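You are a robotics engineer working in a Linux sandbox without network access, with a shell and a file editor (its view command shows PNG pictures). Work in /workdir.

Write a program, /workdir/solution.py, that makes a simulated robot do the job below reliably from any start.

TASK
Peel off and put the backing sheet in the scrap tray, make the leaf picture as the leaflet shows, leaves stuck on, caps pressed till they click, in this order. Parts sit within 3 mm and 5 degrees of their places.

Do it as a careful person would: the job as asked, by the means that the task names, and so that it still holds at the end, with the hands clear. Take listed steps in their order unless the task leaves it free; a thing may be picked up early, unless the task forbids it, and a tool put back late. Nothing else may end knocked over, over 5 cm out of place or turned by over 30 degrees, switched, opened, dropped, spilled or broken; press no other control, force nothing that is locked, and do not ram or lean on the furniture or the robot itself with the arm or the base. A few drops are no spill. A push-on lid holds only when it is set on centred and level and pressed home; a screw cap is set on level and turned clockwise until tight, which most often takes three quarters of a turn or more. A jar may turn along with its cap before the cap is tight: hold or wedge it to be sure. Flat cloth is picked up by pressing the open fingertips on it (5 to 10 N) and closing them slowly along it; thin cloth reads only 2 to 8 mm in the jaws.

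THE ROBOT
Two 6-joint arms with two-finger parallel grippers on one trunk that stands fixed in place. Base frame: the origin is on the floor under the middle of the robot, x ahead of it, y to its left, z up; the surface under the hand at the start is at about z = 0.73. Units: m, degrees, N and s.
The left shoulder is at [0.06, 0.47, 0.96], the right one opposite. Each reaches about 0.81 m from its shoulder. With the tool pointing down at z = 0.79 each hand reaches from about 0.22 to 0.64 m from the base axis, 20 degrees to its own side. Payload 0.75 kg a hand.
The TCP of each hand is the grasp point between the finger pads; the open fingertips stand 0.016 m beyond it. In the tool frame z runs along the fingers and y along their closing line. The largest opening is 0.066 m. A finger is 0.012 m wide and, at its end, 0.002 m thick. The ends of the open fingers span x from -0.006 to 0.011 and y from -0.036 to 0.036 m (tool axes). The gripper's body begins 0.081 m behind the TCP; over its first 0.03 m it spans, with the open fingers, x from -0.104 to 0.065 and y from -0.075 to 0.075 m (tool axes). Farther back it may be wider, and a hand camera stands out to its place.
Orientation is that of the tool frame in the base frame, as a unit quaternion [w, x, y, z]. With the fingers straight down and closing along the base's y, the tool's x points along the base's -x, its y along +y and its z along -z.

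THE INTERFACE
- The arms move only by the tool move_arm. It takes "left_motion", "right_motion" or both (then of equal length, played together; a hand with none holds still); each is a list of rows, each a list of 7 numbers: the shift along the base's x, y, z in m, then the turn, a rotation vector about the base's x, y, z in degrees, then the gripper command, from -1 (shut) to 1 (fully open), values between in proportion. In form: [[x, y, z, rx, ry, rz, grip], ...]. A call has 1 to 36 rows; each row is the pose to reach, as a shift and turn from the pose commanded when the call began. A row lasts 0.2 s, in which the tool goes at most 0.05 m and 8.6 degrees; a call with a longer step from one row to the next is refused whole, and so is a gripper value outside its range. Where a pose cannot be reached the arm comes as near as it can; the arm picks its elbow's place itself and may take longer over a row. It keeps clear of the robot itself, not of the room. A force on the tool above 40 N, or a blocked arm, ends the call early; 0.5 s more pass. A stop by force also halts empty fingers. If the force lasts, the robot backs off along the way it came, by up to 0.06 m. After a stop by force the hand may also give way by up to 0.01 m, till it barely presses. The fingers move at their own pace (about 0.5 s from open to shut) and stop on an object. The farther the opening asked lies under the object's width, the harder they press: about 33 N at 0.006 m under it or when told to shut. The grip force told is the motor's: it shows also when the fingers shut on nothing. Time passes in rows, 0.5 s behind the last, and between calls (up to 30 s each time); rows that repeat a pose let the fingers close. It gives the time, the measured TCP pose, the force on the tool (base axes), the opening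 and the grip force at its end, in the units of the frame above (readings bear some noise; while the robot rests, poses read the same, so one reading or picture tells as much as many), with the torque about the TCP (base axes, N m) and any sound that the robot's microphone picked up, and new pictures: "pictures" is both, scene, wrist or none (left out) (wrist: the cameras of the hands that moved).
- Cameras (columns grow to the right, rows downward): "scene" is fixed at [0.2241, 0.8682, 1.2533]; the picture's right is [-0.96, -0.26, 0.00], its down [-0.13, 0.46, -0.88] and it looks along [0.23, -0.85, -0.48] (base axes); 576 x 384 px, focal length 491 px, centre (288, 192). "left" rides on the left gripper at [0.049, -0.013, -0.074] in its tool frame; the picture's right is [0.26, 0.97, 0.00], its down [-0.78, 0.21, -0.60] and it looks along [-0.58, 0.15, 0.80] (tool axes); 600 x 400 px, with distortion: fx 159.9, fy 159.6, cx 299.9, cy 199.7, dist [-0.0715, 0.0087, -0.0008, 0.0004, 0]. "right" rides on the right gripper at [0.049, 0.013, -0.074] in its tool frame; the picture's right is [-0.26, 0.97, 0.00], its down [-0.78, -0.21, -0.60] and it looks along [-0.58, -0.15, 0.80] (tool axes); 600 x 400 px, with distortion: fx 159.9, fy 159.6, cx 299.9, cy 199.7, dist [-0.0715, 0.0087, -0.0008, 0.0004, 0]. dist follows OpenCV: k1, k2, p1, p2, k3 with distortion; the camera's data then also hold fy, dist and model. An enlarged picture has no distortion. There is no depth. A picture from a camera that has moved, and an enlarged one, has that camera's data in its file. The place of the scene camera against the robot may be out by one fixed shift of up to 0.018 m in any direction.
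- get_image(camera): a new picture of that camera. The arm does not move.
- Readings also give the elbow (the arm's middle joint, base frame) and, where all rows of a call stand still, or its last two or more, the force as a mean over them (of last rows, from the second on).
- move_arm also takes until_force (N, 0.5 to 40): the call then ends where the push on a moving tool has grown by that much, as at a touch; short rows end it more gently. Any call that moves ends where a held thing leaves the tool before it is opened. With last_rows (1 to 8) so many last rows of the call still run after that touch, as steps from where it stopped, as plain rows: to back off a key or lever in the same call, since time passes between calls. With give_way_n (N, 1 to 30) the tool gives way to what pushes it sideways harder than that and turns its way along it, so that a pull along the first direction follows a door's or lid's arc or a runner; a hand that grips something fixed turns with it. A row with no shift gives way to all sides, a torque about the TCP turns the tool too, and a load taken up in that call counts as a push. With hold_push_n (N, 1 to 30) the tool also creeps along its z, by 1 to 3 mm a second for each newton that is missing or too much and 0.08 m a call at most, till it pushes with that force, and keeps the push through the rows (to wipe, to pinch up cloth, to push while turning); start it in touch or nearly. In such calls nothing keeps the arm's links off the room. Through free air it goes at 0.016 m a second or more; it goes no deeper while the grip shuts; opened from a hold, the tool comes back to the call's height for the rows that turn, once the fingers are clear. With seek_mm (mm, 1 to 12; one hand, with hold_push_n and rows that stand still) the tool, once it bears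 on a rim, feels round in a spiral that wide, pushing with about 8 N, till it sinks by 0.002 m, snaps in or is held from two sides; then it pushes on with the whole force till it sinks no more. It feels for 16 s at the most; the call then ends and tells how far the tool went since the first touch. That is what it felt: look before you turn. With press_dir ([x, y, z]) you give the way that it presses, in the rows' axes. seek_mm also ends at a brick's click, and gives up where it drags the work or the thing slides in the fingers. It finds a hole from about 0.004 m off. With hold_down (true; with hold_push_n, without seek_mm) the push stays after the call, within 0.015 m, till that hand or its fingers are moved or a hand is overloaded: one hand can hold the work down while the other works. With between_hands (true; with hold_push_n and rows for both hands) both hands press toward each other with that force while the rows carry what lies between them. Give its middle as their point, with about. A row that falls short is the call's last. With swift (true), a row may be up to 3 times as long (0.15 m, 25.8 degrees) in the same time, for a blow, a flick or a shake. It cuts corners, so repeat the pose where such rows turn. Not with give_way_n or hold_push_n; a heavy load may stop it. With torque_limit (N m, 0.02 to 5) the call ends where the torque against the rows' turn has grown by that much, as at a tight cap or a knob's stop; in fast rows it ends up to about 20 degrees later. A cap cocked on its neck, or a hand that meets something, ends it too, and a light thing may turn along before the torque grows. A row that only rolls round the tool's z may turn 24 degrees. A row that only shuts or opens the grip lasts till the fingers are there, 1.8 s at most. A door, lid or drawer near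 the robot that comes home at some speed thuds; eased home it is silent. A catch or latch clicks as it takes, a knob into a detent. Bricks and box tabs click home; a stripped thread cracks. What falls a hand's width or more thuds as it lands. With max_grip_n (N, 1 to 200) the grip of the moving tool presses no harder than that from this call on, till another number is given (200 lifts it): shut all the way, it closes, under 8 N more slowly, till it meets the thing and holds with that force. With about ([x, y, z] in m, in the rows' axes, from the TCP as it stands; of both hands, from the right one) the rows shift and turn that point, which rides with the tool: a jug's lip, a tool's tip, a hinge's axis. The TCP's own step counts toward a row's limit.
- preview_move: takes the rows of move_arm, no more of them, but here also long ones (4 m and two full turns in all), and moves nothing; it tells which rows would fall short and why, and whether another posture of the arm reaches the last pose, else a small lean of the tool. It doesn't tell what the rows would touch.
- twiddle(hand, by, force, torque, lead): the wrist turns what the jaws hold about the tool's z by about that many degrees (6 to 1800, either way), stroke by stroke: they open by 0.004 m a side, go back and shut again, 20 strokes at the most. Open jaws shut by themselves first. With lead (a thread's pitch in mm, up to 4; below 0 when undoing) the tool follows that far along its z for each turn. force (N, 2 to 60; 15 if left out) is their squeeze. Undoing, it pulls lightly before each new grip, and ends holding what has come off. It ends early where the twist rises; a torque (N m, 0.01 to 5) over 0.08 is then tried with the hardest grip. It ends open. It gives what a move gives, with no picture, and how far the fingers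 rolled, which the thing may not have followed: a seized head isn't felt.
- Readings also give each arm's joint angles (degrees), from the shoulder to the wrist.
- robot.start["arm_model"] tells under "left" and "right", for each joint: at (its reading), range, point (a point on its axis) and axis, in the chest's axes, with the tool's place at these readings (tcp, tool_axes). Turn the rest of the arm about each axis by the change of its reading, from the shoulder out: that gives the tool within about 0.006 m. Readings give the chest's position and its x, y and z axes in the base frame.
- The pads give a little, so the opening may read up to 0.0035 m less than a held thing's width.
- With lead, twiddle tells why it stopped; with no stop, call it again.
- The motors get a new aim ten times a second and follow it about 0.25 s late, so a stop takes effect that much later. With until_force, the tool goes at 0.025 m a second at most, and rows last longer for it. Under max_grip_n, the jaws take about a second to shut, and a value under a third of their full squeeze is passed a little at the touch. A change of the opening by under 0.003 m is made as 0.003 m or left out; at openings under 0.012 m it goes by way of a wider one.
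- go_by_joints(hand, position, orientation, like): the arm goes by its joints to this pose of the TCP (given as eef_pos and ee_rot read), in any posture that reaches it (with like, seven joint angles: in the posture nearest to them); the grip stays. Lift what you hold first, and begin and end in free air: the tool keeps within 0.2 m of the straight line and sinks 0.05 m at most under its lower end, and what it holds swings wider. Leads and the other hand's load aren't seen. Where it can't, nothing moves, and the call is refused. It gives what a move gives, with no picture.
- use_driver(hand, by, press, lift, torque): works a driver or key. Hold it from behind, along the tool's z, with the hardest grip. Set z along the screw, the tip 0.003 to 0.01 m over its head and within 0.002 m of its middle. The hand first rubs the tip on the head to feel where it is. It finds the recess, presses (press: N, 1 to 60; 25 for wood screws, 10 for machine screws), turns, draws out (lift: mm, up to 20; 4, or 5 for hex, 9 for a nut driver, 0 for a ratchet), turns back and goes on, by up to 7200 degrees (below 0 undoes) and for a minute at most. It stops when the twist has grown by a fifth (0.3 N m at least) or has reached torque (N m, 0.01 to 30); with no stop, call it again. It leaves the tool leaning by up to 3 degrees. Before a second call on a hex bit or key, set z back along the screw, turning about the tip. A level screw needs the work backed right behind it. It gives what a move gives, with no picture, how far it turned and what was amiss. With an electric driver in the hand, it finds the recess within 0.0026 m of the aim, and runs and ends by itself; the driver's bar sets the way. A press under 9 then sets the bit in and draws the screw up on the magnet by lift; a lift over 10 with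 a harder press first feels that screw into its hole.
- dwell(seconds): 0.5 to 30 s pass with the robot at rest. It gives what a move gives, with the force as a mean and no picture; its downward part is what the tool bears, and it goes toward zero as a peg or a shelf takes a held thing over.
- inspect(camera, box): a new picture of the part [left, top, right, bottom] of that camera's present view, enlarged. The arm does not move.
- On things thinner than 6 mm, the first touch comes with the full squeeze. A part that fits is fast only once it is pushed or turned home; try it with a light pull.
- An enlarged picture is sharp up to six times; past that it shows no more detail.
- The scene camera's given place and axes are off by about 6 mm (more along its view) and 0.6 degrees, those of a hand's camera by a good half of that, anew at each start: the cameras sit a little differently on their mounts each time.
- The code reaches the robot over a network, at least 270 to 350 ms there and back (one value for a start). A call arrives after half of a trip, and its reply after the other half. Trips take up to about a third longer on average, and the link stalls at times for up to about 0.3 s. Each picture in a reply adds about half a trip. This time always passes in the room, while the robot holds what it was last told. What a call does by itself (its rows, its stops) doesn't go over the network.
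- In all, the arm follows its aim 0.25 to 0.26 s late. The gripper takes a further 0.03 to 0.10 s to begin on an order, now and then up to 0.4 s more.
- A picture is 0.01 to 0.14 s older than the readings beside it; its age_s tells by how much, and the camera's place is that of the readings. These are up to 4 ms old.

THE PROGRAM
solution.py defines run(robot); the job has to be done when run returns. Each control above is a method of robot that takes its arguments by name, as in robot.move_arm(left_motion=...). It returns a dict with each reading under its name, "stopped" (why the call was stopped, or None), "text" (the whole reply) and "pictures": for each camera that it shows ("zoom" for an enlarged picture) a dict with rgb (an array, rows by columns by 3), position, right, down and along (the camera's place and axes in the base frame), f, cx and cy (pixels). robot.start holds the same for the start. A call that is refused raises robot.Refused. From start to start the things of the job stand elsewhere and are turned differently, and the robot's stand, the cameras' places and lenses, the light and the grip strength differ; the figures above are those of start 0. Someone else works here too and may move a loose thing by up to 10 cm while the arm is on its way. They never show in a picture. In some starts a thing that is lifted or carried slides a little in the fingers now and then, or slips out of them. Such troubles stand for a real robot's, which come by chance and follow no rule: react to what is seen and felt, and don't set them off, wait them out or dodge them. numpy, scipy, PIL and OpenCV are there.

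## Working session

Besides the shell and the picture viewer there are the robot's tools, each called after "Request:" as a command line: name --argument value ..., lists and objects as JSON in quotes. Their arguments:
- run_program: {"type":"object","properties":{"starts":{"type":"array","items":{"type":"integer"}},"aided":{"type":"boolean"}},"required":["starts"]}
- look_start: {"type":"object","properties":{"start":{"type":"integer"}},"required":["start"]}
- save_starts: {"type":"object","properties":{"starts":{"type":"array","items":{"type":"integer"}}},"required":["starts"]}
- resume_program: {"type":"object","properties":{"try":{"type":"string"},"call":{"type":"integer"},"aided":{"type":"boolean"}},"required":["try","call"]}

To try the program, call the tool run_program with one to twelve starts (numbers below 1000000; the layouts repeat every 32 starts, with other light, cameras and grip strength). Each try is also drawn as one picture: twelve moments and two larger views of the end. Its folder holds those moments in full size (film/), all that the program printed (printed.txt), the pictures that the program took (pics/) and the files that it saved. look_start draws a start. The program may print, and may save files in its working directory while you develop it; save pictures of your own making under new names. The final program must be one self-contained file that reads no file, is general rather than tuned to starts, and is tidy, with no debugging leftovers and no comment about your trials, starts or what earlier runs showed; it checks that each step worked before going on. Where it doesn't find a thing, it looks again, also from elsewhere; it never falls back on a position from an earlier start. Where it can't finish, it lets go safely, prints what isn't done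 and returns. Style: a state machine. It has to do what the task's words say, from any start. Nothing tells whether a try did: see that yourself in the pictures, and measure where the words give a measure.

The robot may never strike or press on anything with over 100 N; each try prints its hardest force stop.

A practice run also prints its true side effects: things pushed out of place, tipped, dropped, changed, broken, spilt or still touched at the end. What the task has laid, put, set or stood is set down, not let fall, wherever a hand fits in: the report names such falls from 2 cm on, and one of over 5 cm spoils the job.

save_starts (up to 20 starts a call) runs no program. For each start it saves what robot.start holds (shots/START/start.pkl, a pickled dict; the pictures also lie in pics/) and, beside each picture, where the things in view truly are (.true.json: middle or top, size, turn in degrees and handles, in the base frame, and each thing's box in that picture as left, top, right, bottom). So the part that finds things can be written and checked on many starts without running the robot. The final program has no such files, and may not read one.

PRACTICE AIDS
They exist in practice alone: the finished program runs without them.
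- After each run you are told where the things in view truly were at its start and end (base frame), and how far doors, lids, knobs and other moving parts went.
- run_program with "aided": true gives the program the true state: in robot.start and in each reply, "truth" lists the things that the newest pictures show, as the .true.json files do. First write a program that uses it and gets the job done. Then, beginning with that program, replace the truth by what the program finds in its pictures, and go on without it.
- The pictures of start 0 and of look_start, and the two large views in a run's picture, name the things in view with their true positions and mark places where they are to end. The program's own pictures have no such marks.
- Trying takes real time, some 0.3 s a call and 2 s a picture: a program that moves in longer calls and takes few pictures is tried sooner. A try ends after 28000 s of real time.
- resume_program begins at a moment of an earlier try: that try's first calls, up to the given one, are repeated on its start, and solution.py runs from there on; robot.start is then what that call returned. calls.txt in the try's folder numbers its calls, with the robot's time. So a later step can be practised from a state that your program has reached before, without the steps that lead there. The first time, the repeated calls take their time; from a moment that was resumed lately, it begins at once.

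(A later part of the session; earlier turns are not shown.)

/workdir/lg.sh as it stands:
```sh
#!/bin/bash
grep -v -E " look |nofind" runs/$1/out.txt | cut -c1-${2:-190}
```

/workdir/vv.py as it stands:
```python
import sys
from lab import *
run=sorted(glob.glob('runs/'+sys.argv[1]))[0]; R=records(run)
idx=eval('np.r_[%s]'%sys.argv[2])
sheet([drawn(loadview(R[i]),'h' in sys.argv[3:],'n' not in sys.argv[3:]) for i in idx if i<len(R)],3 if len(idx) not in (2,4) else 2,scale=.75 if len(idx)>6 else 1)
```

Request:
run_program --starts '[1,4,10,12,25,28]' --aided true

```text
start 1: the program ran to its end; ended at 950 s after 689 calls; force stops 0; side effects: none; picture: runs/039_start1/film.png
truly, at the start (base frame, m): backing sheet middle [0.51, 0.022, 0.761], turned -90.0 degrees; scrap tray top [0.51, -0.223, 0.743], turned -90.0 degrees; inked leaf middle [0.34, 0.067, 0.75], turned -102.0 degrees; inked leaf middle [0.34, 0.157, 0.75], turned -75.0 degrees; inked leaf middle [0.34, -0.113, 0.75], turned -82.0 degrees; inked leaf middle [0.34, -0.023, 0.75], turned -110.0 degrees; window frame middle [0.51, 0.272, 0.743], turned -88.0 degrees; corner cap middle [0.296, 0.395, 0.736], turned 39.0 degrees; corner cap middle [0.282, 0.346, 0.745], turned 40.0 degrees; corner cap middle [0.282, -0.037, 0.745], turned -29.0 degrees; corner cap middle [0.386, -0.296, 0.745], turned 148.0 degrees; picture work board middle [0.45, 0.022, 0.738], turned -90.0 degrees; foil panel middle [0.51, 0.022, 0.751], turned -90.0 degrees; scrap tray middle [0.51, -0.223, 0.749], turned -90.0 degrees
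truly, at the end (base frame, m): backing sheet middle [0.507, -0.225, 0.758], turned -89.0 degrees; scrap tray top [0.51, -0.223, 0.743], turned -90.0 degrees; inked leaf middle [0.551, 0.063, 0.749], turned -65.0 degrees; inked leaf middle [0.551, -0.018, 0.749], turned -115.0 degrees; inked leaf middle [0.468, 0.062, 0.749], turned -49.0 degrees; inked leaf middle [0.469, -0.018, 0.749], turned -124.0 degrees; window frame middle [0.51, 0.022, 0.75], turned -89.0 degrees; corner cap middle [0.592, 0.105, 0.76], turned -81.0 degrees; corner cap middle [0.426, 0.104, 0.76], turned 20.0 degrees; corner cap middle [0.428, -0.062, 0.76], turned -27.0 degrees; corner cap middle [0.594, -0.061, 0.76], turned -119.0 degrees; leaf pane middle [0.446, 0.508, 0.739], turned 0.0 degrees; leaf pane middle [0.551, 0.497, 0.739], turned 144.0 degrees; leaf pane middle [0.545, 0.574, 0.739], turned 38.0 degrees; scrap tray middle [0.51, -0.223, 0.749], turned -90.0 degrees
The leaf picture is finished.

start 4: the program ran to its end; ended at 4013 s after 3100 calls; force stops 0; side effects: none; picture: runs/039_start4/film.png
truly, at the start (base frame, m): backing sheet middle [0.51, 0.072, 0.761], turned -90.0 degrees; scrap tray top [0.51, -0.173, 0.743], turned -90.0 degrees; inked leaf middle [0.34, 0.117, 0.75], turned -102.0 degrees; inked leaf middle [0.34, 0.207, 0.75], turned -75.0 degrees; inked leaf middle [0.34, -0.063, 0.75], turned -82.0 degrees; inked leaf middle [0.34, 0.027, 0.75], turned -110.0 degrees; window frame middle [0.51, 0.322, 0.743], turned -88.0 degrees; corner cap middle [0.368, 0.451, 0.736], turned 170.0 degrees; corner cap middle [0.261, 0.036, 0.736], turned -138.0 degrees; corner cap middle [0.29, -0.169, 0.745], turned -153.0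 degrees; corner cap middle [0.263, -0.034, 0.737], turned 96.0 degrees; picture work board middle [0.45, 0.072, 0.738], turned -90.0 degrees; scrap tray middle [0.51, -0.173, 0.749], turned -90.0 degrees; foil panel middle [0.51, 0.072, 0.751], turned -90.0 degrees
truly, at the end (base frame, m): backing sheet middle [0.509, -0.175, 0.758], turned -90.0 degrees; scrap tray top [0.511, -0.173, 0.743], turned -90.0 degrees; inked leaf middle [0.504, 0.265, 0.749], turned -65.0 degrees; inked leaf middle [0.503, 0.184, 0.749], turned -115.0 degrees; inked leaf middle [0.421, 0.266, 0.749], turned -50.0 degrees; inked leaf middle [0.422, 0.185, 0.749], turned -124.0 degrees; window frame middle [0.463, 0.226, 0.75], turned -90.0 degrees; corner cap middle [0.389, 0.479, 0.736], turned -174.0 degrees; corner cap middle [0.38, 0.142, 0.761], turned -51.0 degrees; leaf pane middle [0.446, 0.558, 0.739], turned 0.0 degrees; leaf pane middle [0.443, 0.642, 0.739], turned -94.0 degrees; foil panel middle [0.463, 0.225, 0.75], turned -90.0 degrees; leaf pane middle [0.551, 0.547, 0.739], turned 144.0 degrees; scrap tray middle [0.511, -0.173, 0.749], turned -90.0 degrees; leaf pane middle [0.545, 0.624, 0.739], turned 38.0 degrees
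Setback: the cap doesn't go over the pin
Setback: the cap doesn't go over the pin
Setback: the cap doesn't go over the pin
Setback: the cap doesn't go over the pin
Setback: the cap doesn't go over the pin
Setback: the cap doesn't go over the pin
Setback: the cap doesn't go over the pin
Setback: the left hand doesn't get where it should
Setback: the cap doesn't go over the pin
Setback: the cap doesn't go over the pin
Setback: the cap doesn't go over the pin
Setback: the cap doesn't go over the pin
Setback: the cap doesn't go over the pin
Not done: cap.

start 10: the program ran to its end; ended at 1262 s after 973 calls; force stops 0; side effects: none; picture: runs/039_start10/film.png
truly, at the start (base frame, m): backing sheet middle [0.61, 0.072, 0.761], turned -90.0 degrees; scrap tray top [0.61, -0.173, 0.743], turned -90.0 degrees; inked leaf middle [0.44, 0.117, 0.75], turned -102.0 degrees; inked leaf middle [0.44, 0.207, 0.75], turned -75.0 degrees; inked leaf middle [0.44, -0.063, 0.75], turned -82.0 degrees; inked leaf middle [0.44, 0.027, 0.75], turned -110.0 degrees; window frame middle [0.62, 0.332, 0.743], turned -177.0 degrees; corner cap middle [0.452, 0.389, 0.745], turned 22.0 degrees; corner cap middle [0.36, 0.102, 0.736], turned -4.0 degrees; corner cap middle [0.391, -0.247, 0.745], turned -68.0 degrees; corner cap middle [0.45, -0.157, 0.745], turned -111.0 degrees; picture work board middle [0.55, 0.072, 0.738], turned -90.0 degrees; foil panel middle [0.61, 0.072, 0.751], turned -90.0 degrees; scrap tray middle [0.61, -0.173, 0.749], turned -90.0 degrees
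truly, at the end (base frame, m): backing sheet middle [0.611, -0.173, 0.758], turned -90.0 degrees; scrap tray top [0.61, -0.173, 0.743], turned -90.0 degrees; inked leaf middle [0.651, 0.115, 0.749], turned -65.0 degrees; inked leaf middle [0.65, 0.034, 0.749], turned -115.0 degrees; inked leaf middle [0.567, 0.113, 0.749], turned -50.0 degrees; inked leaf middle [0.568, 0.032, 0.749], turned -125.0 degrees; window frame middle [0.61, 0.074, 0.75], turned -180.0 degrees; corner cap middle [0.693, -0.009, 0.76], turned -90.0 degrees; corner cap middle [0.527, 0.156, 0.76], turned -19.0 degrees; corner cap middle [0.693, 0.157, 0.76], turned -50.0 degrees; corner cap middle [0.527, -0.01, 0.76], turned -30.0 degrees
Setback: the left arm was stopped: stopped in row 1 (left hand): the held thing left the tool; the commanded pose is now the measured one
Setback: the left hand doesn't get where it should
The leaf picture is finished.

start 12: the program ran to its end; ended at 887 s after 638 calls; force stops 0; side effects: none; picture: runs/039_start12/film.png
truly, at the start (base frame, m): backing sheet middle [0.46, 0.072, 0.761], turned -90.0 degrees; scrap tray top [0.46, -0.173, 0.743], turned -90.0 degrees; inked leaf middle [0.29, 0.117, 0.75], turned -102.0 degrees; inked leaf middle [0.29, 0.207, 0.75], turned -75.0 degrees; inked leaf middle [0.29, -0.063, 0.75], turned -82.0 degrees; inked leaf middle [0.29, 0.027, 0.75], turned -110.0 degrees; window frame middle [0.46, 0.322, 0.743], turned -88.0 degrees; corner cap middle [0.21, 0.247, 0.736], turned 37.0 degrees; corner cap middle [0.294, 0.398, 0.745], turned -142.0 degrees; corner cap middle [0.216, -0.24, 0.739], turned -33.0 degrees; corner cap middle [0.27, -0.2, 0.745], turned 33.0 degrees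; picture work board middle [0.4, 0.072, 0.738], turned -90.0 degrees; foil panel middle [0.46, 0.072, 0.751], turned -90.0 degrees; scrap tray middle [0.46, -0.173, 0.749], turned -90.0 degrees
truly, at the end (base frame, m): backing sheet middle [0.458, -0.174, 0.758], turned -90.0 degrees; scrap tray top [0.46, -0.173, 0.743], turned -90.0 degrees; inked leaf middle [0.5, 0.113, 0.749], turned -65.0 degrees; inked leaf middle [0.5, 0.032, 0.749], turned -115.0 degrees; inked leaf middle [0.418, 0.113, 0.749], turned -50.0 degrees; inked leaf middle [0.418, 0.032, 0.749], turned -125.0 degrees; window frame middle [0.46, 0.071, 0.75], turned -90.0 degrees; corner cap middle [0.376, 0.155, 0.76], turned 38.0 degrees; corner cap middle [0.542, 0.155, 0.76], turned -150.0 degrees; corner cap middle [0.542, -0.011, 0.76], turned 5.0 degrees; corner cap middle [0.376, -0.011, 0.76], turned 24.0 degrees; leaf pane middle [0.396, 0.558, 0.739], turned 0.0 degrees; leaf pane middle [0.502, 0.546, 0.739], turned 144.0 degrees; leaf pane middle [0.394, 0.642, 0.739], turned -94.0 degrees; leaf pane middle [0.495, 0.624, 0.739], turned 38.0 degrees; scrap tray middle [0.46, -0.173, 0.749], turned -90.0 degrees
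Setback: the red leaf lies off its place
Setback: the cap lies otherwise than it seemed
The leaf picture is finished.

start 25: the program ran to its end; ended at 804 s after 497 calls; force stops 0; side effects: none; picture: runs/039_start25/film.png
truly, at the start (base frame, m): backing sheet middle [0.56, -0.078, 0.761], turned -90.0 degrees; scrap tray top [0.56, -0.323, 0.743], turned -90.0 degrees; inked leaf middle [0.39, -0.033, 0.75], turned -102.0 degrees; inked leaf middle [0.39, 0.057, 0.75], turned -75.0 degrees; inked leaf middle [0.39, -0.213, 0.75], turned -82.0 degrees; inked leaf middle [0.39, -0.123, 0.75], turned -110.0 degrees; window frame middle [0.56, 0.172, 0.743], turned -88.0 degrees; corner cap middle [0.36, 0.154, 0.745], turned -3.0 degrees; corner cap middle [0.414, 0.183, 0.745], turned 13.0 degrees; corner cap middle [0.354, -0.422, 0.745], turned 17.0 degrees; corner cap middle [0.428, -0.408, 0.745], turned -2.0 degrees; picture work board middle [0.5, -0.078, 0.738], turned -90.0 degrees; foil panel middle [0.56, -0.078, 0.751], turned -90.0 degrees; scrap tray middle [0.56, -0.323, 0.749], turned -90.0 degrees
truly, at the end (base frame, m): backing sheet middle [0.561, -0.324, 0.764], turned -90.0 degrees; scrap tray top [0.561, -0.323, 0.743], turned -90.0 degrees; inked leaf middle [0.391, -0.03, 0.75], turned -125.0 degrees; inked leaf middle [0.39, 0.057, 0.75], turned -75.0 degrees; inked leaf middle [0.39, -0.213, 0.75], turned -82.0 degrees; inked leaf middle [0.39, -0.123, 0.75], turned -110.0 degrees; window frame middle [0.56, 0.172, 0.743], turned -88.0 degrees; corner cap middle [0.36, 0.154, 0.745], turned -3.0 degrees; corner cap middle [0.414, 0.183, 0.745], turned 13.0 degrees; corner cap middle [0.354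, -0.422, 0.745], turned 17.0 degrees; corner cap middle [0.428, -0.408, 0.745], turned -2.0 degrees; leaf pane middle [0.496, 0.408, 0.739], turned 0.0 degrees; leaf pane middle [0.494, 0.492, 0.739], turned -94.0 degrees; leaf pane middle [0.595, 0.474, 0.739], turned 38.0 degrees; leaf pane middle [0.602, 0.396, 0.739], turned 144.0 degrees; foil panel middle [0.561, -0.324, 0.753], turned -89.0 degrees
Setback: the panel doesn't show where it was
Setback: the panel doesn't show where it was
Setback: the panel doesn't show where it was
Setback: the panel doesn't show where it was
Setback: the panel doesn't show where it was
Setback: the panel doesn't show where it was
Setback: the panel doesn't show where it was
Setback: the panel doesn't show where it was
Setback: the panel doesn't show where it was
Setback: the panel doesn't show where it was
Setback: the panel doesn't show where it was
Setback: the panel doesn't show where it was
Not done: red leaf, green leaf, orange leaf, purple leaf, frame, cap, cap, cap, cap.

start 28: the program ran to its end; ended at 2951 s after 2334 calls; force stops 0; side effects: none; picture: runs/039_start28/film.png
truly, at the start (base frame, m): backing sheet middle [0.46, -0.028, 0.761], turned -90.0 degrees; scrap tray top [0.46, -0.273, 0.743], turned -90.0 degrees; inked leaf middle [0.29, 0.017, 0.75], turned -102.0 degrees; inked leaf middle [0.29, 0.107, 0.75], turned -75.0 degrees; inked leaf middle [0.29, -0.163, 0.75], turned -82.0 degrees; inked leaf middle [0.29, -0.073, 0.75], turned -110.0 degrees; window frame middle [0.46, 0.222, 0.743], turned -88.0 degrees; corner cap middle [0.275, 0.188, 0.745], turned -144.0 degrees; corner cap middle [0.229, 0.309, 0.745], turned -47.0 degrees; corner cap middle [0.248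, -0.301, 0.745], turned -91.0 degrees; corner cap middle [0.206, -0.113, 0.736], turned -60.0 degrees; picture work board middle [0.4, -0.028, 0.738], turned -90.0 degrees; foil panel middle [0.46, -0.028, 0.751], turned -90.0 degrees; scrap tray middle [0.46, -0.273, 0.749], turned -90.0 degrees; leaf pane middle [0.396, 0.458, 0.739], turned 0.0 degrees
truly, at the end (base frame, m): backing sheet middle [0.458, -0.275, 0.758], turned -90.0 degrees; scrap tray top [0.46, -0.273, 0.743], turned -90.0 degrees; inked leaf middle [0.464, 0.049, 0.749], turned -63.0 degrees; inked leaf middle [0.466, -0.032, 0.749], turned -113.0 degrees; inked leaf middle [0.382, 0.048, 0.749], turned -48.0 degrees; inked leaf middle [0.385, -0.034, 0.749], turned -123.0 degrees; window frame middle [0.424, 0.009, 0.75], turned -88.0 degrees; corner cap middle [0.339, 0.088, 0.76], turned 170.0 degrees; corner cap middle [0.505, 0.094, 0.76], turned 33.0 degrees; corner cap middle [0.344, -0.078, 0.76], turned -90.0 degrees; corner cap middle [0.329, -0.108, 0.745], turned -71.0 degrees; leaf pane middle [0.396, 0.458, 0.739], turned 0.0 degrees; leaf pane middle [0.394, 0.542, 0.739], turned -94.0 degrees; leaf pane middle [0.502, 0.446, 0.739], turned 144.0 degrees; scrap tray middle [0.46, -0.273, 0.749], turned -90.0 degrees; leaf pane middle [0.495, 0.524, 0.739], turned 38.0 degrees
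Setback: the cap isn't under the fingers
Setback: the cap lies otherwise than it seemed
Setback: the right hand doesn't get where it should
Setback: no hand can take the cap where it should go
Setback: no hand can take the cap where it should go
Setback: the cap doesn't go over the pin
Setback: the cap isn't where it was
Setback: the cap doesn't go over the pin
Setback: the cap isn't where it was
Setback: the cap doesn't go over the pin
Setback: the cap isn't where it was
Setback: the right hand doesn't get where it should
Setback: the cap doesn't go over the pin
Setback: the cap doesn't go over the pin
Setback: the cap doesn't go over the pin
Setback: the cap doesn't go over the pin
Setback: the right hand doesn't get where it should
Not done: cap.
```

```bash
cd /workdir; head -60 runs/039_start25/out.txt | grep -v nofind | cut -c1-210
```

```text
SURVEY c0 tNone 
    calib 0.98 0
      look 2 r [ 0.3 -1.8 -0.1  0.2 -0.   0. ] mat0.92/319 pan0.92/282 
    find scrap tray 0.96/63 [  -1. -244.   19.] y0 l0 0.5s
      look 4 r [ 4.  -0.7 -1.6 -0.1  0.1  0.5] mat0.84/158 pan0.79/144 scr0.88/144 
    find orange leaf 0.62/99 [-170. -135.   13.] y8 l0 2.8s
    find purple leaf 0.75/96 [-170.  -45.   13.] y-20 l0 5.2s
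      look 6 r [ 4.5 -0.6  0.1  0.  -0.1 -0.2] mat0.96/71 pan0.90/61 scr0.88/136 ora0.53/103 pur0.60/54 
    find cap 0.95/53 [-133. -330.    5.] y-3 l0 1.4s
    find cap 0.85/51 [-207. -344.    5.] y-3 l0 1.5s
      look 8 r [-3.   1.9  0.9  0.3 -0.1 -0.1] mat0.84/165 pan0.79/134 scr0.94/47 ora0.55/91 pur0.66/133 
    find frame 0.85/117 [  0. 249.   7.] y2 l0 0.2s
    find red leaf 0.71/87 [-169.   46.   13.] y-12 l0 0.7s
    find green leaf 0.69/97 [-169.  136.   13.] y15 l0 1.0s
    calib 0.96 9
      look 11 l [-2.8  7.2  4.8  0.3  1.3 -0.9] mat0.94/278 pan0.92/239 scr0.70/80 ora0.60/49 pur0.59/58 fra0.94/346 red0.36/70 gre0.46/65 
      look 13 l [-11.8  -5.2   0.1   0.   -0.4  -0.4] mat0.65/31 pur0.47/36 fra0.92/308 red0.62/95 gre0.68/119 
    find cap 0.95/53 [-147.  262.    5.] y-3 l0 2.3s
    find cap 0.94/53 [-201.  233.    5.] y-3 l0 2.1s
PEEL c40 t68.5 
  REACH_FOR c40 t68.5 pin right cost 0.01 tilt 0>0 head 43>43 to [-123. -123.   21.] y40 l0
      look 15 r [-0.2 -0.5 -1.1 -0.  -0.3  0.2] mat0.93/44 pan0.69/30 pin0.74/20 scr0.59/68 pur0.67/92 red0.68/52 gre0.66/40 
      look 17 r [ 0.7  0.7 -0.   0.2 -0.3 -0. ] mat0.87/39 pan0.71/36 pin0.71/20 scr0.66/64 pur0.66/62 red0.66/60 gre0.60/35 
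      look 19 r [-0.1 -0.1 -0.2 -0.   0.1 -0.2] mat0.93/35 pin0.77/20 scr0.62/56 pur0.67/60 red0.60/47 
      before fingers 0 believed [37.6 42.4  0.   0.   0.   0.1] hand [ 484.6 -152.9  765.2] foil[560. -78. 751.]/0/0
      after fingers [ 0.2 -0.2  0.3  0.   0.   0. ] 0.0042 foil[560. -78. 751.]/0/0
      before fingers 0.016 believed [ 0.6  0.   0.   0.   0.  -0.1] hand [ 447.4 -195.6  766.6] foil[ 521. -119.  751.]/0/0
      after fingers [-0.4 -0.6  0.4 -0.2  0.3  0. ] 0.0162 foil[ 520. -119.  751.]/0/0
      look 20 r [ 0.9 -1.1  1.4 -0.4 -0.  -0.4] pan0.98/48 scr0.88/88 ora0.39/100 pur0.58/72 
  SLID [ 0.3 -0.4  0.   0.   0.  -0. ] foil[ 520. -119.  751.]/0/0
  REACH_FOR c64 t105.6 backing sheet right cost 0.05 tilt 0>0 head -42>-42 to [-40. -41.   6.] y0 l0
      look 22 r [ 0.5  0.5  0.1 -0.  -0.2  0.1] pan0.92/104 scr0.81/49 ora0.65/77 pur0.58/73 
      look 24 r [0.3 0.2 0.1 0.  0.  0.1] pan0.49/91 scr0.62/56 ora0.63/78 pur0.45/63 
      look 26 r [ 0.6  0.5  0.1  0.3 -0.3 -0.1] pan0.50/82 scr0.72/55 ora0.61/84 pur0.61/48 
    picked gap 0.0 [0. 0. 0. 0. 0. 0.]
      look 27 r [ 1.9  0.3 -0.2  0.4 -0.4  0.2] scr0.51/46 bac0.00/0 H[0. 0. 0. 0. 0. 0.]
      SLOW settle
        start [ 0.2  0.1 -3.7 -0.4 -0.  -0.2] joints [14.6 40.8 84.6 -8.4 62.8 58.7]
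        nudge miss [ 0.7  0.4 -2.3 -0.2 -0.1 -0.2] want [ 0. 12.  0.  0. -5.  1.] got [ 1.  2.  0. -2. -0.  2.] sag [ -1.  -0. -10.   2.   2.   1.] F [-9.7, -3.5, 6.3]
        nudge miss [ 0.3  0.2 -2.3 -0.2 -0.1 -0.2] want [ 0. 10.  0.  0. -5.  1.] got [-0.  1. -1.  0.  1. -0.] sag [-1.  0. -9.  2.  1.  1.] F [-12.0, -3.9, 9.6]
        nudge miss [ 0.1  0.1 -2.2 -0.3 -0.1 -0.2] want [ 0. 10.  0. -0. -4.  1.] got [-0. -0.  0.  1. -1. -1.] sag [-1.  1. -9.  1. -0.  2.] F [-10.5, -3.2, 8.5]
        nudge miss [-0.1  0.1 -2.1 -0.3 -0.1 -0.2] want [ 0. 10.  0.  0. -4.  1.] got [-0.  1. -1.  0.  0. -0.] sag [-1.  2. -9.  1. -1.  2.] F [-12.8, -3.2, 10.4]
        nudge miss [-0.5  0.  -2.1 -0.3  0.  -0.1] want [ 0. 10.  0.  0. -3.  1.] got [ 0. -0. -0. -1. -1.  2.] sag [-1.  3. -9.  2. -2.  2.] F [-9.0, -2.8, 10.2]
        nudge miss [-0.8 -0.1 -2.  -0.4  0.1 -0. ] want [ 0. 10.  0.  0.  0.  0.] got [-0.  0. -0.  1. -1. -1.] sag [-1.  4. -9.  1. -1.  2.] F [-3.2, -0.2, 11.9]
        nudge miss [-1.2  0.  -2.  -0.4  0.1 -0. ] want [ 0. 10.  0.  0.  0.  0.] got [-0.  1. -1. -0.  0. -0.] sag [-1.  4. -9.  1. -1.  3.] F [-2.7, -1.4, 12.0]
        nudge miss [-1.6 -0.  -1.9 -0.3  0.2 -0.1] want [ 0. 10.  0.  0.  0.  0.] got [ 0.  0. -0. -1. -1.  1.] sag [-1.  5. -9.  2. -1.  2.] F [-0.2, 0.9, 13.8]
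        nudge miss [-1.9 -0.2 -2.1 -0.4  0.3 -0.1] want [ 0. 11.  0.  0.  0.  0.] got [-0. -1.  1.  0. -2. -0.] sag [-1.  6. -9.  2. -1.  2.] F [-3.9, -0.8, 15.4]
        nudge miss [-2.2 -0.3 -2.1 -0.5  0.5 -0.1] want [ 0. 11.  0.  0.  3.  0.] got [-0. -1.  1.  0. -2.  0.] sag [-1.  7. -9.  1.  1.  2.] F [-4.4, -1.3, 13.7]
        nudge miss [-2.4 -0.3 -2.1 -0.5  0.5 -0.1] want [ 0. 11.  0.  0.  4.  0.] got [-0.  0. -1.  0.  0. -0.] sag [-1.  8. -9.  1.  2.  2.] F [2.6, 0.9, 15.0]
        nudge miss [-2.2 -0.4 -2.1 -0.4  0.4  0. ] want [ 0. 11.  0.  0.  4.  0.] got [ 0.  0. -1. -1.  1.  2.] sag [-1.  9. -9.  2.  3.  2.] F [-5.8, -1.3, 12.9]
```

```bash
cd /workdir; ./lg.sh 039_start4 150 | grep -v "nudge\|fingers" | grep -A400 -m1 PRESS_CAP | head -110
```

```text
PRESS_CAP c336 t489.3 
  REACH_FOR c336 t489.3 cap right cost 0.16 tilt -6>-30 head 9>-60 to [-138. -231.    8.] y123 l66
    find cap 0.66/52 [-247. -107.   -3.] y-169 l90 0.4s
    picked gap 0.0138 [-0.2  0.   0.8 -0.1  0.2 -0. ]
    find cap 0.77/50 [-141. -229.    6.] y129 l90 0.8s
PRESS_CAP c373 t545.3 
  REACH_FOR c373 t545.3 cap right cost 0.11 tilt 42>-30 head -54>-60 to [-138. -231.    7.] y123 l18
    find cap 0.86/54 [-142. -229.    6.] y129 l90 0.4s
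    picked gap 0.0139 [ 0.1  0.   0.1  0.1  0.4 -0.1]
    find cap 0.88/48 [-138. -233.    5.] y3 l0 0.8s
PRESS_CAP c411 t598.9 
  REACH_FOR c411 t598.9 cap left cost 0.05 tilt 0>0 head -70>-52 to [-113.  108.   20.] y-49 l0
    find cap 0.78/52 [-141.  379.   -4.] y3 l0 0.4s
    picked gap 0.0138 [ 0.9  0.   0.3 -0.   0.5 -0.5]
    sink 5 [-0.6  0.4 10.9  0.7  0.9 -0.1] [ 1.1 -1.1  9.4  0.3  0.5 -0.1]
    sink 6 [-0.   0.3 11.1  0.3  0.5 -0.1] [ 0.3 -0.7  7.   0.   0.5 -0.1]
    sink 8 [-0.5 -0.3 11.2  0.2  0.4  0. ] [ 1.3 -0.9  6.8  0.1 -0.  -0.1]
    sink 7 [-0.1  0.4 11.4 -0.2 -0.8 -0.1] [ 0.9 -1.3  7.1 -0.7 -1.  -0.2]
    sink 7 [-0.2  0.2 11.7 -0.4  0.1 -0.1] [ 1.1 -0.9  7.1 -0.6 -0.2 -0. ]
    sink 6 [ 0.2  0.2 10.6  0.1 -0.6 -0. ] [ 0.8 -0.7  7.1 -0.1 -0.7 -0.2]
    sink 8 [-0.2  0.7 11.1  0.7  0.4 -0.2] [ 1.3 -0.7  7.1  0.4  0.2 -0. ]
    sink 8 [-0.5  0.2 11.3  0.5 -0.3  0. ] [ 1.3 -1.1  6.8  0.2 -0.6 -0.1]
!! Setback: the cap doesn't go over the pin
  BACK_OFF c571 t800.1 
PRESS_CAP c579 t814.4 
  REACH_FOR c579 t814.4 cap left cost 0.11 tilt -12>-12 head 0>-2 to [-112.  107.   20.] y1 l0
    find cap 0.81/50 [-249.  -36.   -4.] y3 l0 0.4s
    picked gap 0.0139 [ 0.7  0.   0.5 -0.   0.2  0.1]
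    sink 5 [-0.2  0.2 11.4  0.4  0.4 -0.3] [-0.7  0.5  1.1  0.8  0.7 -0.3]
   REPLY 615 865.8 ['heard: snap']
     press 18 [-0.4  0.4 -0.3  0.  -0.3  0.1] [-3.2, 0.3, 8.0]
PRESS_CAP c620 t871.5 
  REACH_FOR c620 t871.5 cap right cost 0.13 tilt 18>18 head 60>58 to [-111.  -59.   20.] y60 l0
    find cap 0.82/54 [-138. -232.    5.] y3 l0 0.5s
    picked gap 0.0136 [ 2.1 -0.  -0.  -0.   0.5 -0.1]
    sink 7 [-0.4 -0.  11.2  0.8 -0.7 -0. ] [ 1.1  1.5  8.5  1.2 -1.2 -0.1]
    sink 11 [-0.3  0.4 11.6 -0.  -0.1 -0.1] [ 1.   1.4  1.4  0.2 -0.4 -0.1]
   REPLY 696 972.7 ['heard: snap']
     press 18 [ 0.4  0.6  0.3  0.4 -0.  -0.1] [-1.3, -2.7, 22.1]
PRESS_CAP c701 t978.4 
  REACH_FOR c701 t978.4 cap right cost 0.00 tilt 0>0 head 50>60 to [-210.  -99.    5.] y63 l0
    find cap 0.82/51 [-220. -242.    5.] y3 l0 1.1s
    picked gap 0.0138 [-0.8 -0.  -0.1 -0.  -0.2  0.4]
    find cap 0.85/52 [-210.  -99.    5.] y3 l0 0.9s
  REACH_FOR c734 t1021.8 cap left cost 0.08 tilt 12>12 head -70>-33 to [ 56. 110.  20.] y-30 l0
    find cap 0.85/53 [-210.  -99.    5.] y3 l0 0.3s
    picked gap 0.0138 [-1.1 -0.   0.3  0.  -0.3  0.1]
    sink 13 [-0.1  0.2 12.5 -0.7 -0.9  0.3] [ 0.3 -0.3  1.8 -0.6 -0.8  0.2]
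   REPLY 781 1091.3 ['heard: snap']
     press 18 [ 0.7 -0.1  0.3 -0.1 -0.1  0.1] [-1.5, 0.0, 20.2]
PRESS_CAP c786 t1096.8 
    find cap 0.81/52 [-138.  379.   -4.] y3 l0 1.0s
  REACH_FOR c791 t1104.7 frame left cost 0.07 tilt 6>6 head -3>-3 to [-60. 160.  14.] y0 l0
  SLID [-0.8  2.5  0.   0.   0.  -0.1] foil[449. 233. 750.]/0/0
  REACH_FOR c819 t1145.0 cap left cost 0.13 tilt 6>6 head -70>-43 to [22. 79. 20.] y-40 l0
    find cap 0.77/52 [-138.  379.   -4.] y3 l0 0.3s
    picked gap 0.0138 [ 0.4 -0.  -0.4 -0.   0.4 -0.3]
    sink 5 [ 0.6 -0.5 11.1  0.2 -0.2  0.3] [ 1.4 -1.1  9.8 -0.  -0.5  0.2]
    sink 7 [-0.1 -0.1 10.7  0.4  0.4  0.2] [ 1.3 -0.7  6.5  0.2  0.1 -0. ]
    sink 7 [ 0.2 -0.2 11.6  0.3  0.2  0. ] [ 0.4 -0.6  7.3  0.3  0.1 -0.2]
    sink 8 [-0.4 -0.  10.7  0.  -0.5 -0.3] [ 0.7 -0.3  7.  -0.3 -0.9  0. ]
      SLOW settle
        start [-0.7 -2.9  0.6 -0.1 -0.  -0.3] joints [-32.4  50.3  63.8  -4.5  58.7   6.7]
    sink 8 [-0.3  0.2 11.   0.4  1.1 -0.2] [ 1.5 -1.1  6.9 -0.1  0.4 -0.2]
      SLOW settle
        start [ 0.9 -0.4  0.8 -0.3 -0.1  0.2] joints [-32.5  50.   64.6  -4.6  57.1   7.2]
    sink 8 [-0.2  0.9 11.   0.4 -0.2  0.1] [ 1.7 -0.5  6.8 -0.1 -0.6  0. ]
    sink 6 [-0.4  0.3 11.5  0.5  0.9 -0.1] [ 1.3 -1.2  7.1  0.1  0.3 -0.2]
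    sink 8 [-0.1  0.2 11.3  0.2 -0.3 -0.1] [ 1.7 -1.5  7.  -0.1 -0.8 -0. ]
!! Setback: the cap doesn't go over the pin
  BACK_OFF c995 t1358.9 
PRESS_CAP c1003 t1373.8 
    find cap 0.79/52 [-136.  380.   -4.] y3 l0 1.0s
  REACH_FOR c1008 t1380.4 cap left cost 0.14 tilt 6>6 head -70>-43 to [23. 78. 20.] y-40 l0
    find cap 0.81/53 [-136.  380.   -4.] y3 l0 0.3s
    picked gap 0.0138 [ 0.8 -0.  -0.4 -0.   0.3 -0.1]
    sink 6 [-0.5 -0.3 11.5  0.   0.1  0.1] [ 1.1 -1.3  9.3 -0.2 -0.5  0.1]
    sink 7 [ 0.1 -0.  11.7  0.3 -0.   0. ] [ 1.1 -0.3  7.3  0.2 -0.3 -0. ]
    sink 6 [ 0.2 -0.6 11.   0.3  0.4  0. ] [-0.7  0.8  6.3  0.7  0.7 -0.1]
    sink 7 [-0.6 -0.  10.6  0.6  0.4  0.3] [ 0.8 -0.   7.4  0.6 -0.2  0.2]
    sink 7 [-0.7 -0.2 11.1 -0.8  0.6  0.1] [ 1.1 -0.2  6.7 -0.7  0.1 -0.4]
    sink 7 [-0.1  0.2 11.7 -0.2 -0.2 -0.1] [ 1.8 -1.3  7.3 -0.6 -0.6 -0.2]
    sink 7 [-0.5 -0.  10.8 -0.3  0.7  0.2] [ 1.6 -1.3  6.9 -0.3  0.  -0.1]
    sink 8 [-0.   0.1 10.8  0.   0.3  0.1] [ 1.8 -1.3  6.7 -0.4 -0.2  0. ]
!! Setback: the cap doesn't go over the pin
  BACK_OFF c1162 t1569.7 
PRESS_CAP c1170 t1584.7 
    find cap 0.80/52 [-133.  383.   -4.] y3 l0 1.0s
  REACH_FOR c1175 t1591.3 cap left cost 0.14 tilt 12>12 head -70>-43 to [25. 77. 20.] y-40 l0
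    find cap 0.83/53 [-133.  382.   -4.] y3 l0 0.4s
    picked gap 0.0138 [-1.1 -0.  -0.4  0.1 -0.1  0.5]
      SLOW settle
        start [ 0.2  1.9 -1.3  0.2  0.2  0.5] joints [-32.5  48.   68.9  -5.1  51.    6.8]
    sink 6 [ 0.1 -0.1 11.4  0.2 -0.4  0. ] [ 1.  -1.   9.3 -0.  -0.6  0.1]
    sink 6 [ 0.2 -0.3 10.6  0.1  0.5 -0.1] [ 0.8 -0.4  6.6  0.1  0.1 -0.1]
    sink 8 [-0.   0.  11.2  0.2  0.1 -0.3] [ 1.2 -0.3  7.3 -0.1 -0.1  0.2]
    sink 7 [-0.4 -0.  10.8 -0.7 -0.7  0.4] [ 1.4 -0.9  7.3 -0.7 -1.2  0.3]
      SLOW settle
        start [-2.1 -2.5  0.8 -0.1  0.  -0.2] joints [-32.2  48.3  68.3  -5.   52.1   6.4]
      SLOW settle
        start [ 0.6  0.5 -0.3  0.8  0.1  0.2] joints [-32.3  48.3  67.9  -5.8  52.8   7. ]
    sink 9 [ 0.2 -0.3 12.4  0.5  0.5 -0.1] [ 1.9 -1.6  7.1  0.3 -0.  -0. ]
    sink 8 [-0.3 -0.7 11.6  0.1 -0.5 -0. ] [ 1.2 -0.6  7.3  0.1 -0.8 -0.1]
    sink 8 [ 0.  -0.  11.4  0.4  0.9 -0.1] [ 1.3 -0.4  6.3  0.4  0.6 -0.3]
    sink 8 [-0.2 -0.5 11.4  0.4 -0.4  0.3] [ 1.2 -1.3  7.3  0.1 -0.9  0.2]
!! Setback: the cap doesn't go over the pin
  BACK_OFF c1370 t1827.4 
PRESS_CAP c1378 t1842.4 
    find cap 0.78/52 [-132.  386.   -4.] y3 l0 1.0s
  REACH_FOR c1383 t1848.8 cap left cost 0.14 tilt 12>12 head -70>-43 to [26. 77. 20.] y-40 l0
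```

View /workdir/runs/039_start25/film.png

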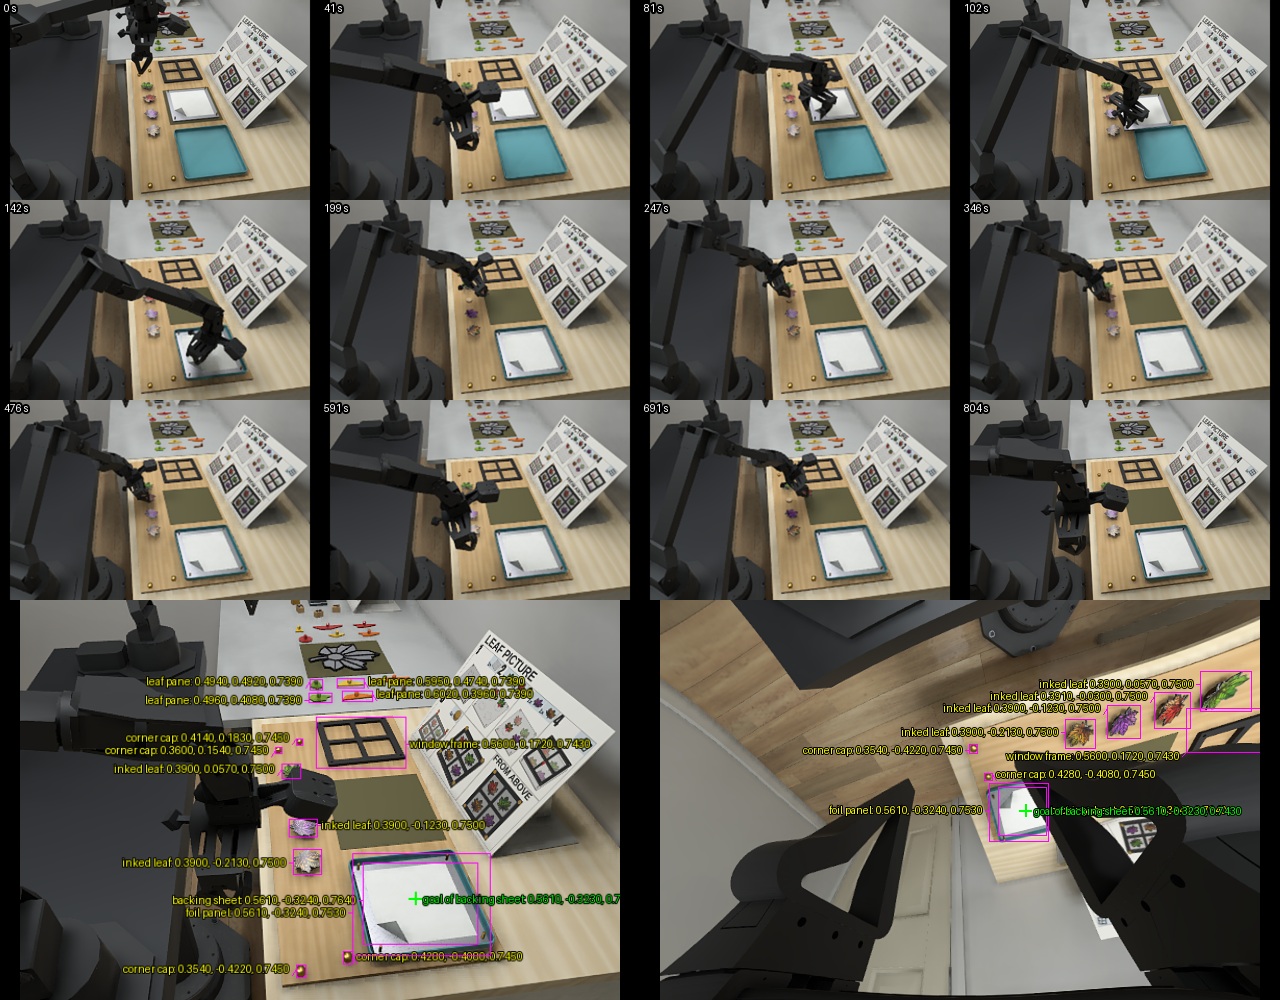

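```bash
cd /workdir; for f in runs/03[4-9]*/out.txt; do echo -n "$f "; grep -A8 "REACH_FOR.*backing" $f | grep -E "REACH_FOR|picked|REPLY" | head -3 | sed 's/REACH_FOR c[0-9]* t[0-9.]* backing sheet//' | tr '\n' ' ' | cut -c1-200; echo; done; ls old; grep -n -i -B2 -A25 "def peel" old/*.py | head -120
```

```text
runs/034_start0/out.txt 
runs/035_start12/out.txt 
runs/036_start11/out.txt    right cost 0.73 tilt -0>-0 head -43>-43 to [-0.  0.  6.] y-0 l0     picked gap 0.0 [ -0.   14.7 -49.2 -37.5   0.   -0. ] 

runs/037_start11/out.txt    right cost 0.39 tilt 0>0 head -43>-43 to [-42. -39.   6.] y0 l0     picked gap 0.0 [ -0.    2.8 -24.2 -17.5   0.    0. ] 

runs/037_start23/out.txt 
runs/037_start3/out.txt    right cost 0.75 tilt -0>-0 head -47>-47 to [-40. -38.   6.] y1 l0     picked gap 0.0 [ -0.   14.7 -49.2 -37.5   0.   -0. ] 

runs/038_start1/out.txt    right cost 0.44 tilt -0>-0 head -44>-44 to [-38.  37.   6.] y-1 l0     picked gap 0.0 [  0.    3.8 -27.5 -20.    0.    0. ] 

runs/038_start10/out.txt    right cost 1.29 tilt -0>-0 head -48>-48 to [0. 0. 6.] y0 l0    right cost 1.30 tilt -0>-0 head -48>-48 to [0. 0. 6.] y0 l0     picked gap 0.0 [  0.   26.3 -62.3 -50.    0.   -0. ] 

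runs/038_start12/out.txt    right cost 0.43 tilt -0>-0 head -43>-43 to [0. 0. 6.] y0 l0     picked gap 0.0 [  0.    3.8 -27.5 -20.    0.    0. ] 

runs/038_start23/out.txt    right cost 0.50 tilt -0>-0 head -41>-41 to [-37.  41.   6.] y1 l0     picked gap 0.0 [ -0.    5.  -30.8 -22.5   0.   -0. ] 

runs/038_start25/out.txt    right cost 0.27 tilt -0>-0 head -45>-45 to [0. 0. 6.] y0 l0     picked gap 0.0 [  0.    1.3 -17.4 -12.5   0.   -0. ] 

runs/038_start4/out.txt    right cost 0.72 tilt -0>-0 head -48>-48 to [-0.  0.  6.] y0 l0     picked gap 0.0 [ -0.   14.7 -49.2 -37.5   0.   -0. ] 

runs/039_start1/out.txt    right cost 0.43 tilt -0>-0 head -45>-45 to [-41.  37.   6.] y-0 l0     picked gap 0.0 [  0.    3.8 -27.5 -20.    0.    0. ] 

runs/039_start10/out.txt    right cost 0.71 tilt -0>-0 head -46>-46 to [-38. -38.   6.] y-0 l0     picked gap 0.0 [ -0.   14.7 -49.2 -37.5   0.   -0. ] 

runs/039_start12/out.txt    right cost 0.43 tilt -0>-0 head -43>-43 to [0. 0. 6.] y0 l0     picked gap 0.0 [  0.    3.8 -27.5 -20.    0.    0. ] 

runs/039_start25/out.txt    right cost 0.05 tilt 0>0 head -42>-42 to [-40. -41.   6.] y0 l0     picked gap 0.0 [0. 0. 0. 0. 0. 0.] 

runs/039_start28/out.txt    right cost 0.11 tilt 0>0 head -46>-46 to [-37.  38.   6.] y-0 l0     picked gap 0.0 [-0.  -0.1 -3.5 -2.5  0.   0. ] 

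runs/039_start4/out.txt    right cost 0.72 tilt -0>-0 head -48>-48 to [0. 0. 6.] y0 l0     picked gap 0.0 [ -0.   14.7 -49.2 -37.5   0.   -0. ] 

dbg.py
dev.py
dev2.py
exp.py
fing.py
lab.py
masks.pkl
mont.py
sim.py
src4
t1.py
t10.py
t11.py
t12.py
t13.py
t14.py
t2.py
t3.py
t4.py
t5.py
t6.py
t7.py
t8.py
t9.py
trk.py
vis.py
```

```bash
cd /workdir; ls runs/039_start25/film runs/039_start25/pics | head -60; python vv.py '039_start25' 22,24,26,27,28,29
```

```text
runs/039_start25/film:
00_0s.png
01_41s.png
02_81s.png
03_102s.png
04_142s.png
05_199s.png
06_247s.png
07_346s.png
08_476s.png
09_591s.png
10_691s.png
11_804s.png

runs/039_start25/pics:
000_left.json
000_left.png
000_right.json
000_right.png
000_scene.json
000_scene.png
004_right.json
004_right.png
005_zoom.json
005_zoom.png
008_right.json
008_right.png
009_right.json
009_right.png
010_zoom.json
010_zoom.png
013_right.json
013_right.png
014_zoom.json
014_zoom.png
015_zoom.json
015_zoom.png
018_right.json
018_right.png
019_zoom.json
019_zoom.png
020_zoom.json
020_zoom.png
022_zoom.json
022_zoom.png
023_zoom.json
023_zoom.png
024_zoom.json
024_zoom.png
025_zoom.json
025_zoom.png
026_zoom.json
026_zoom.png
027_zoom.json
027_zoom.png
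028_zoom.json
028_zoom.png
031_right.json
031_right.png
033_zoom.json
```

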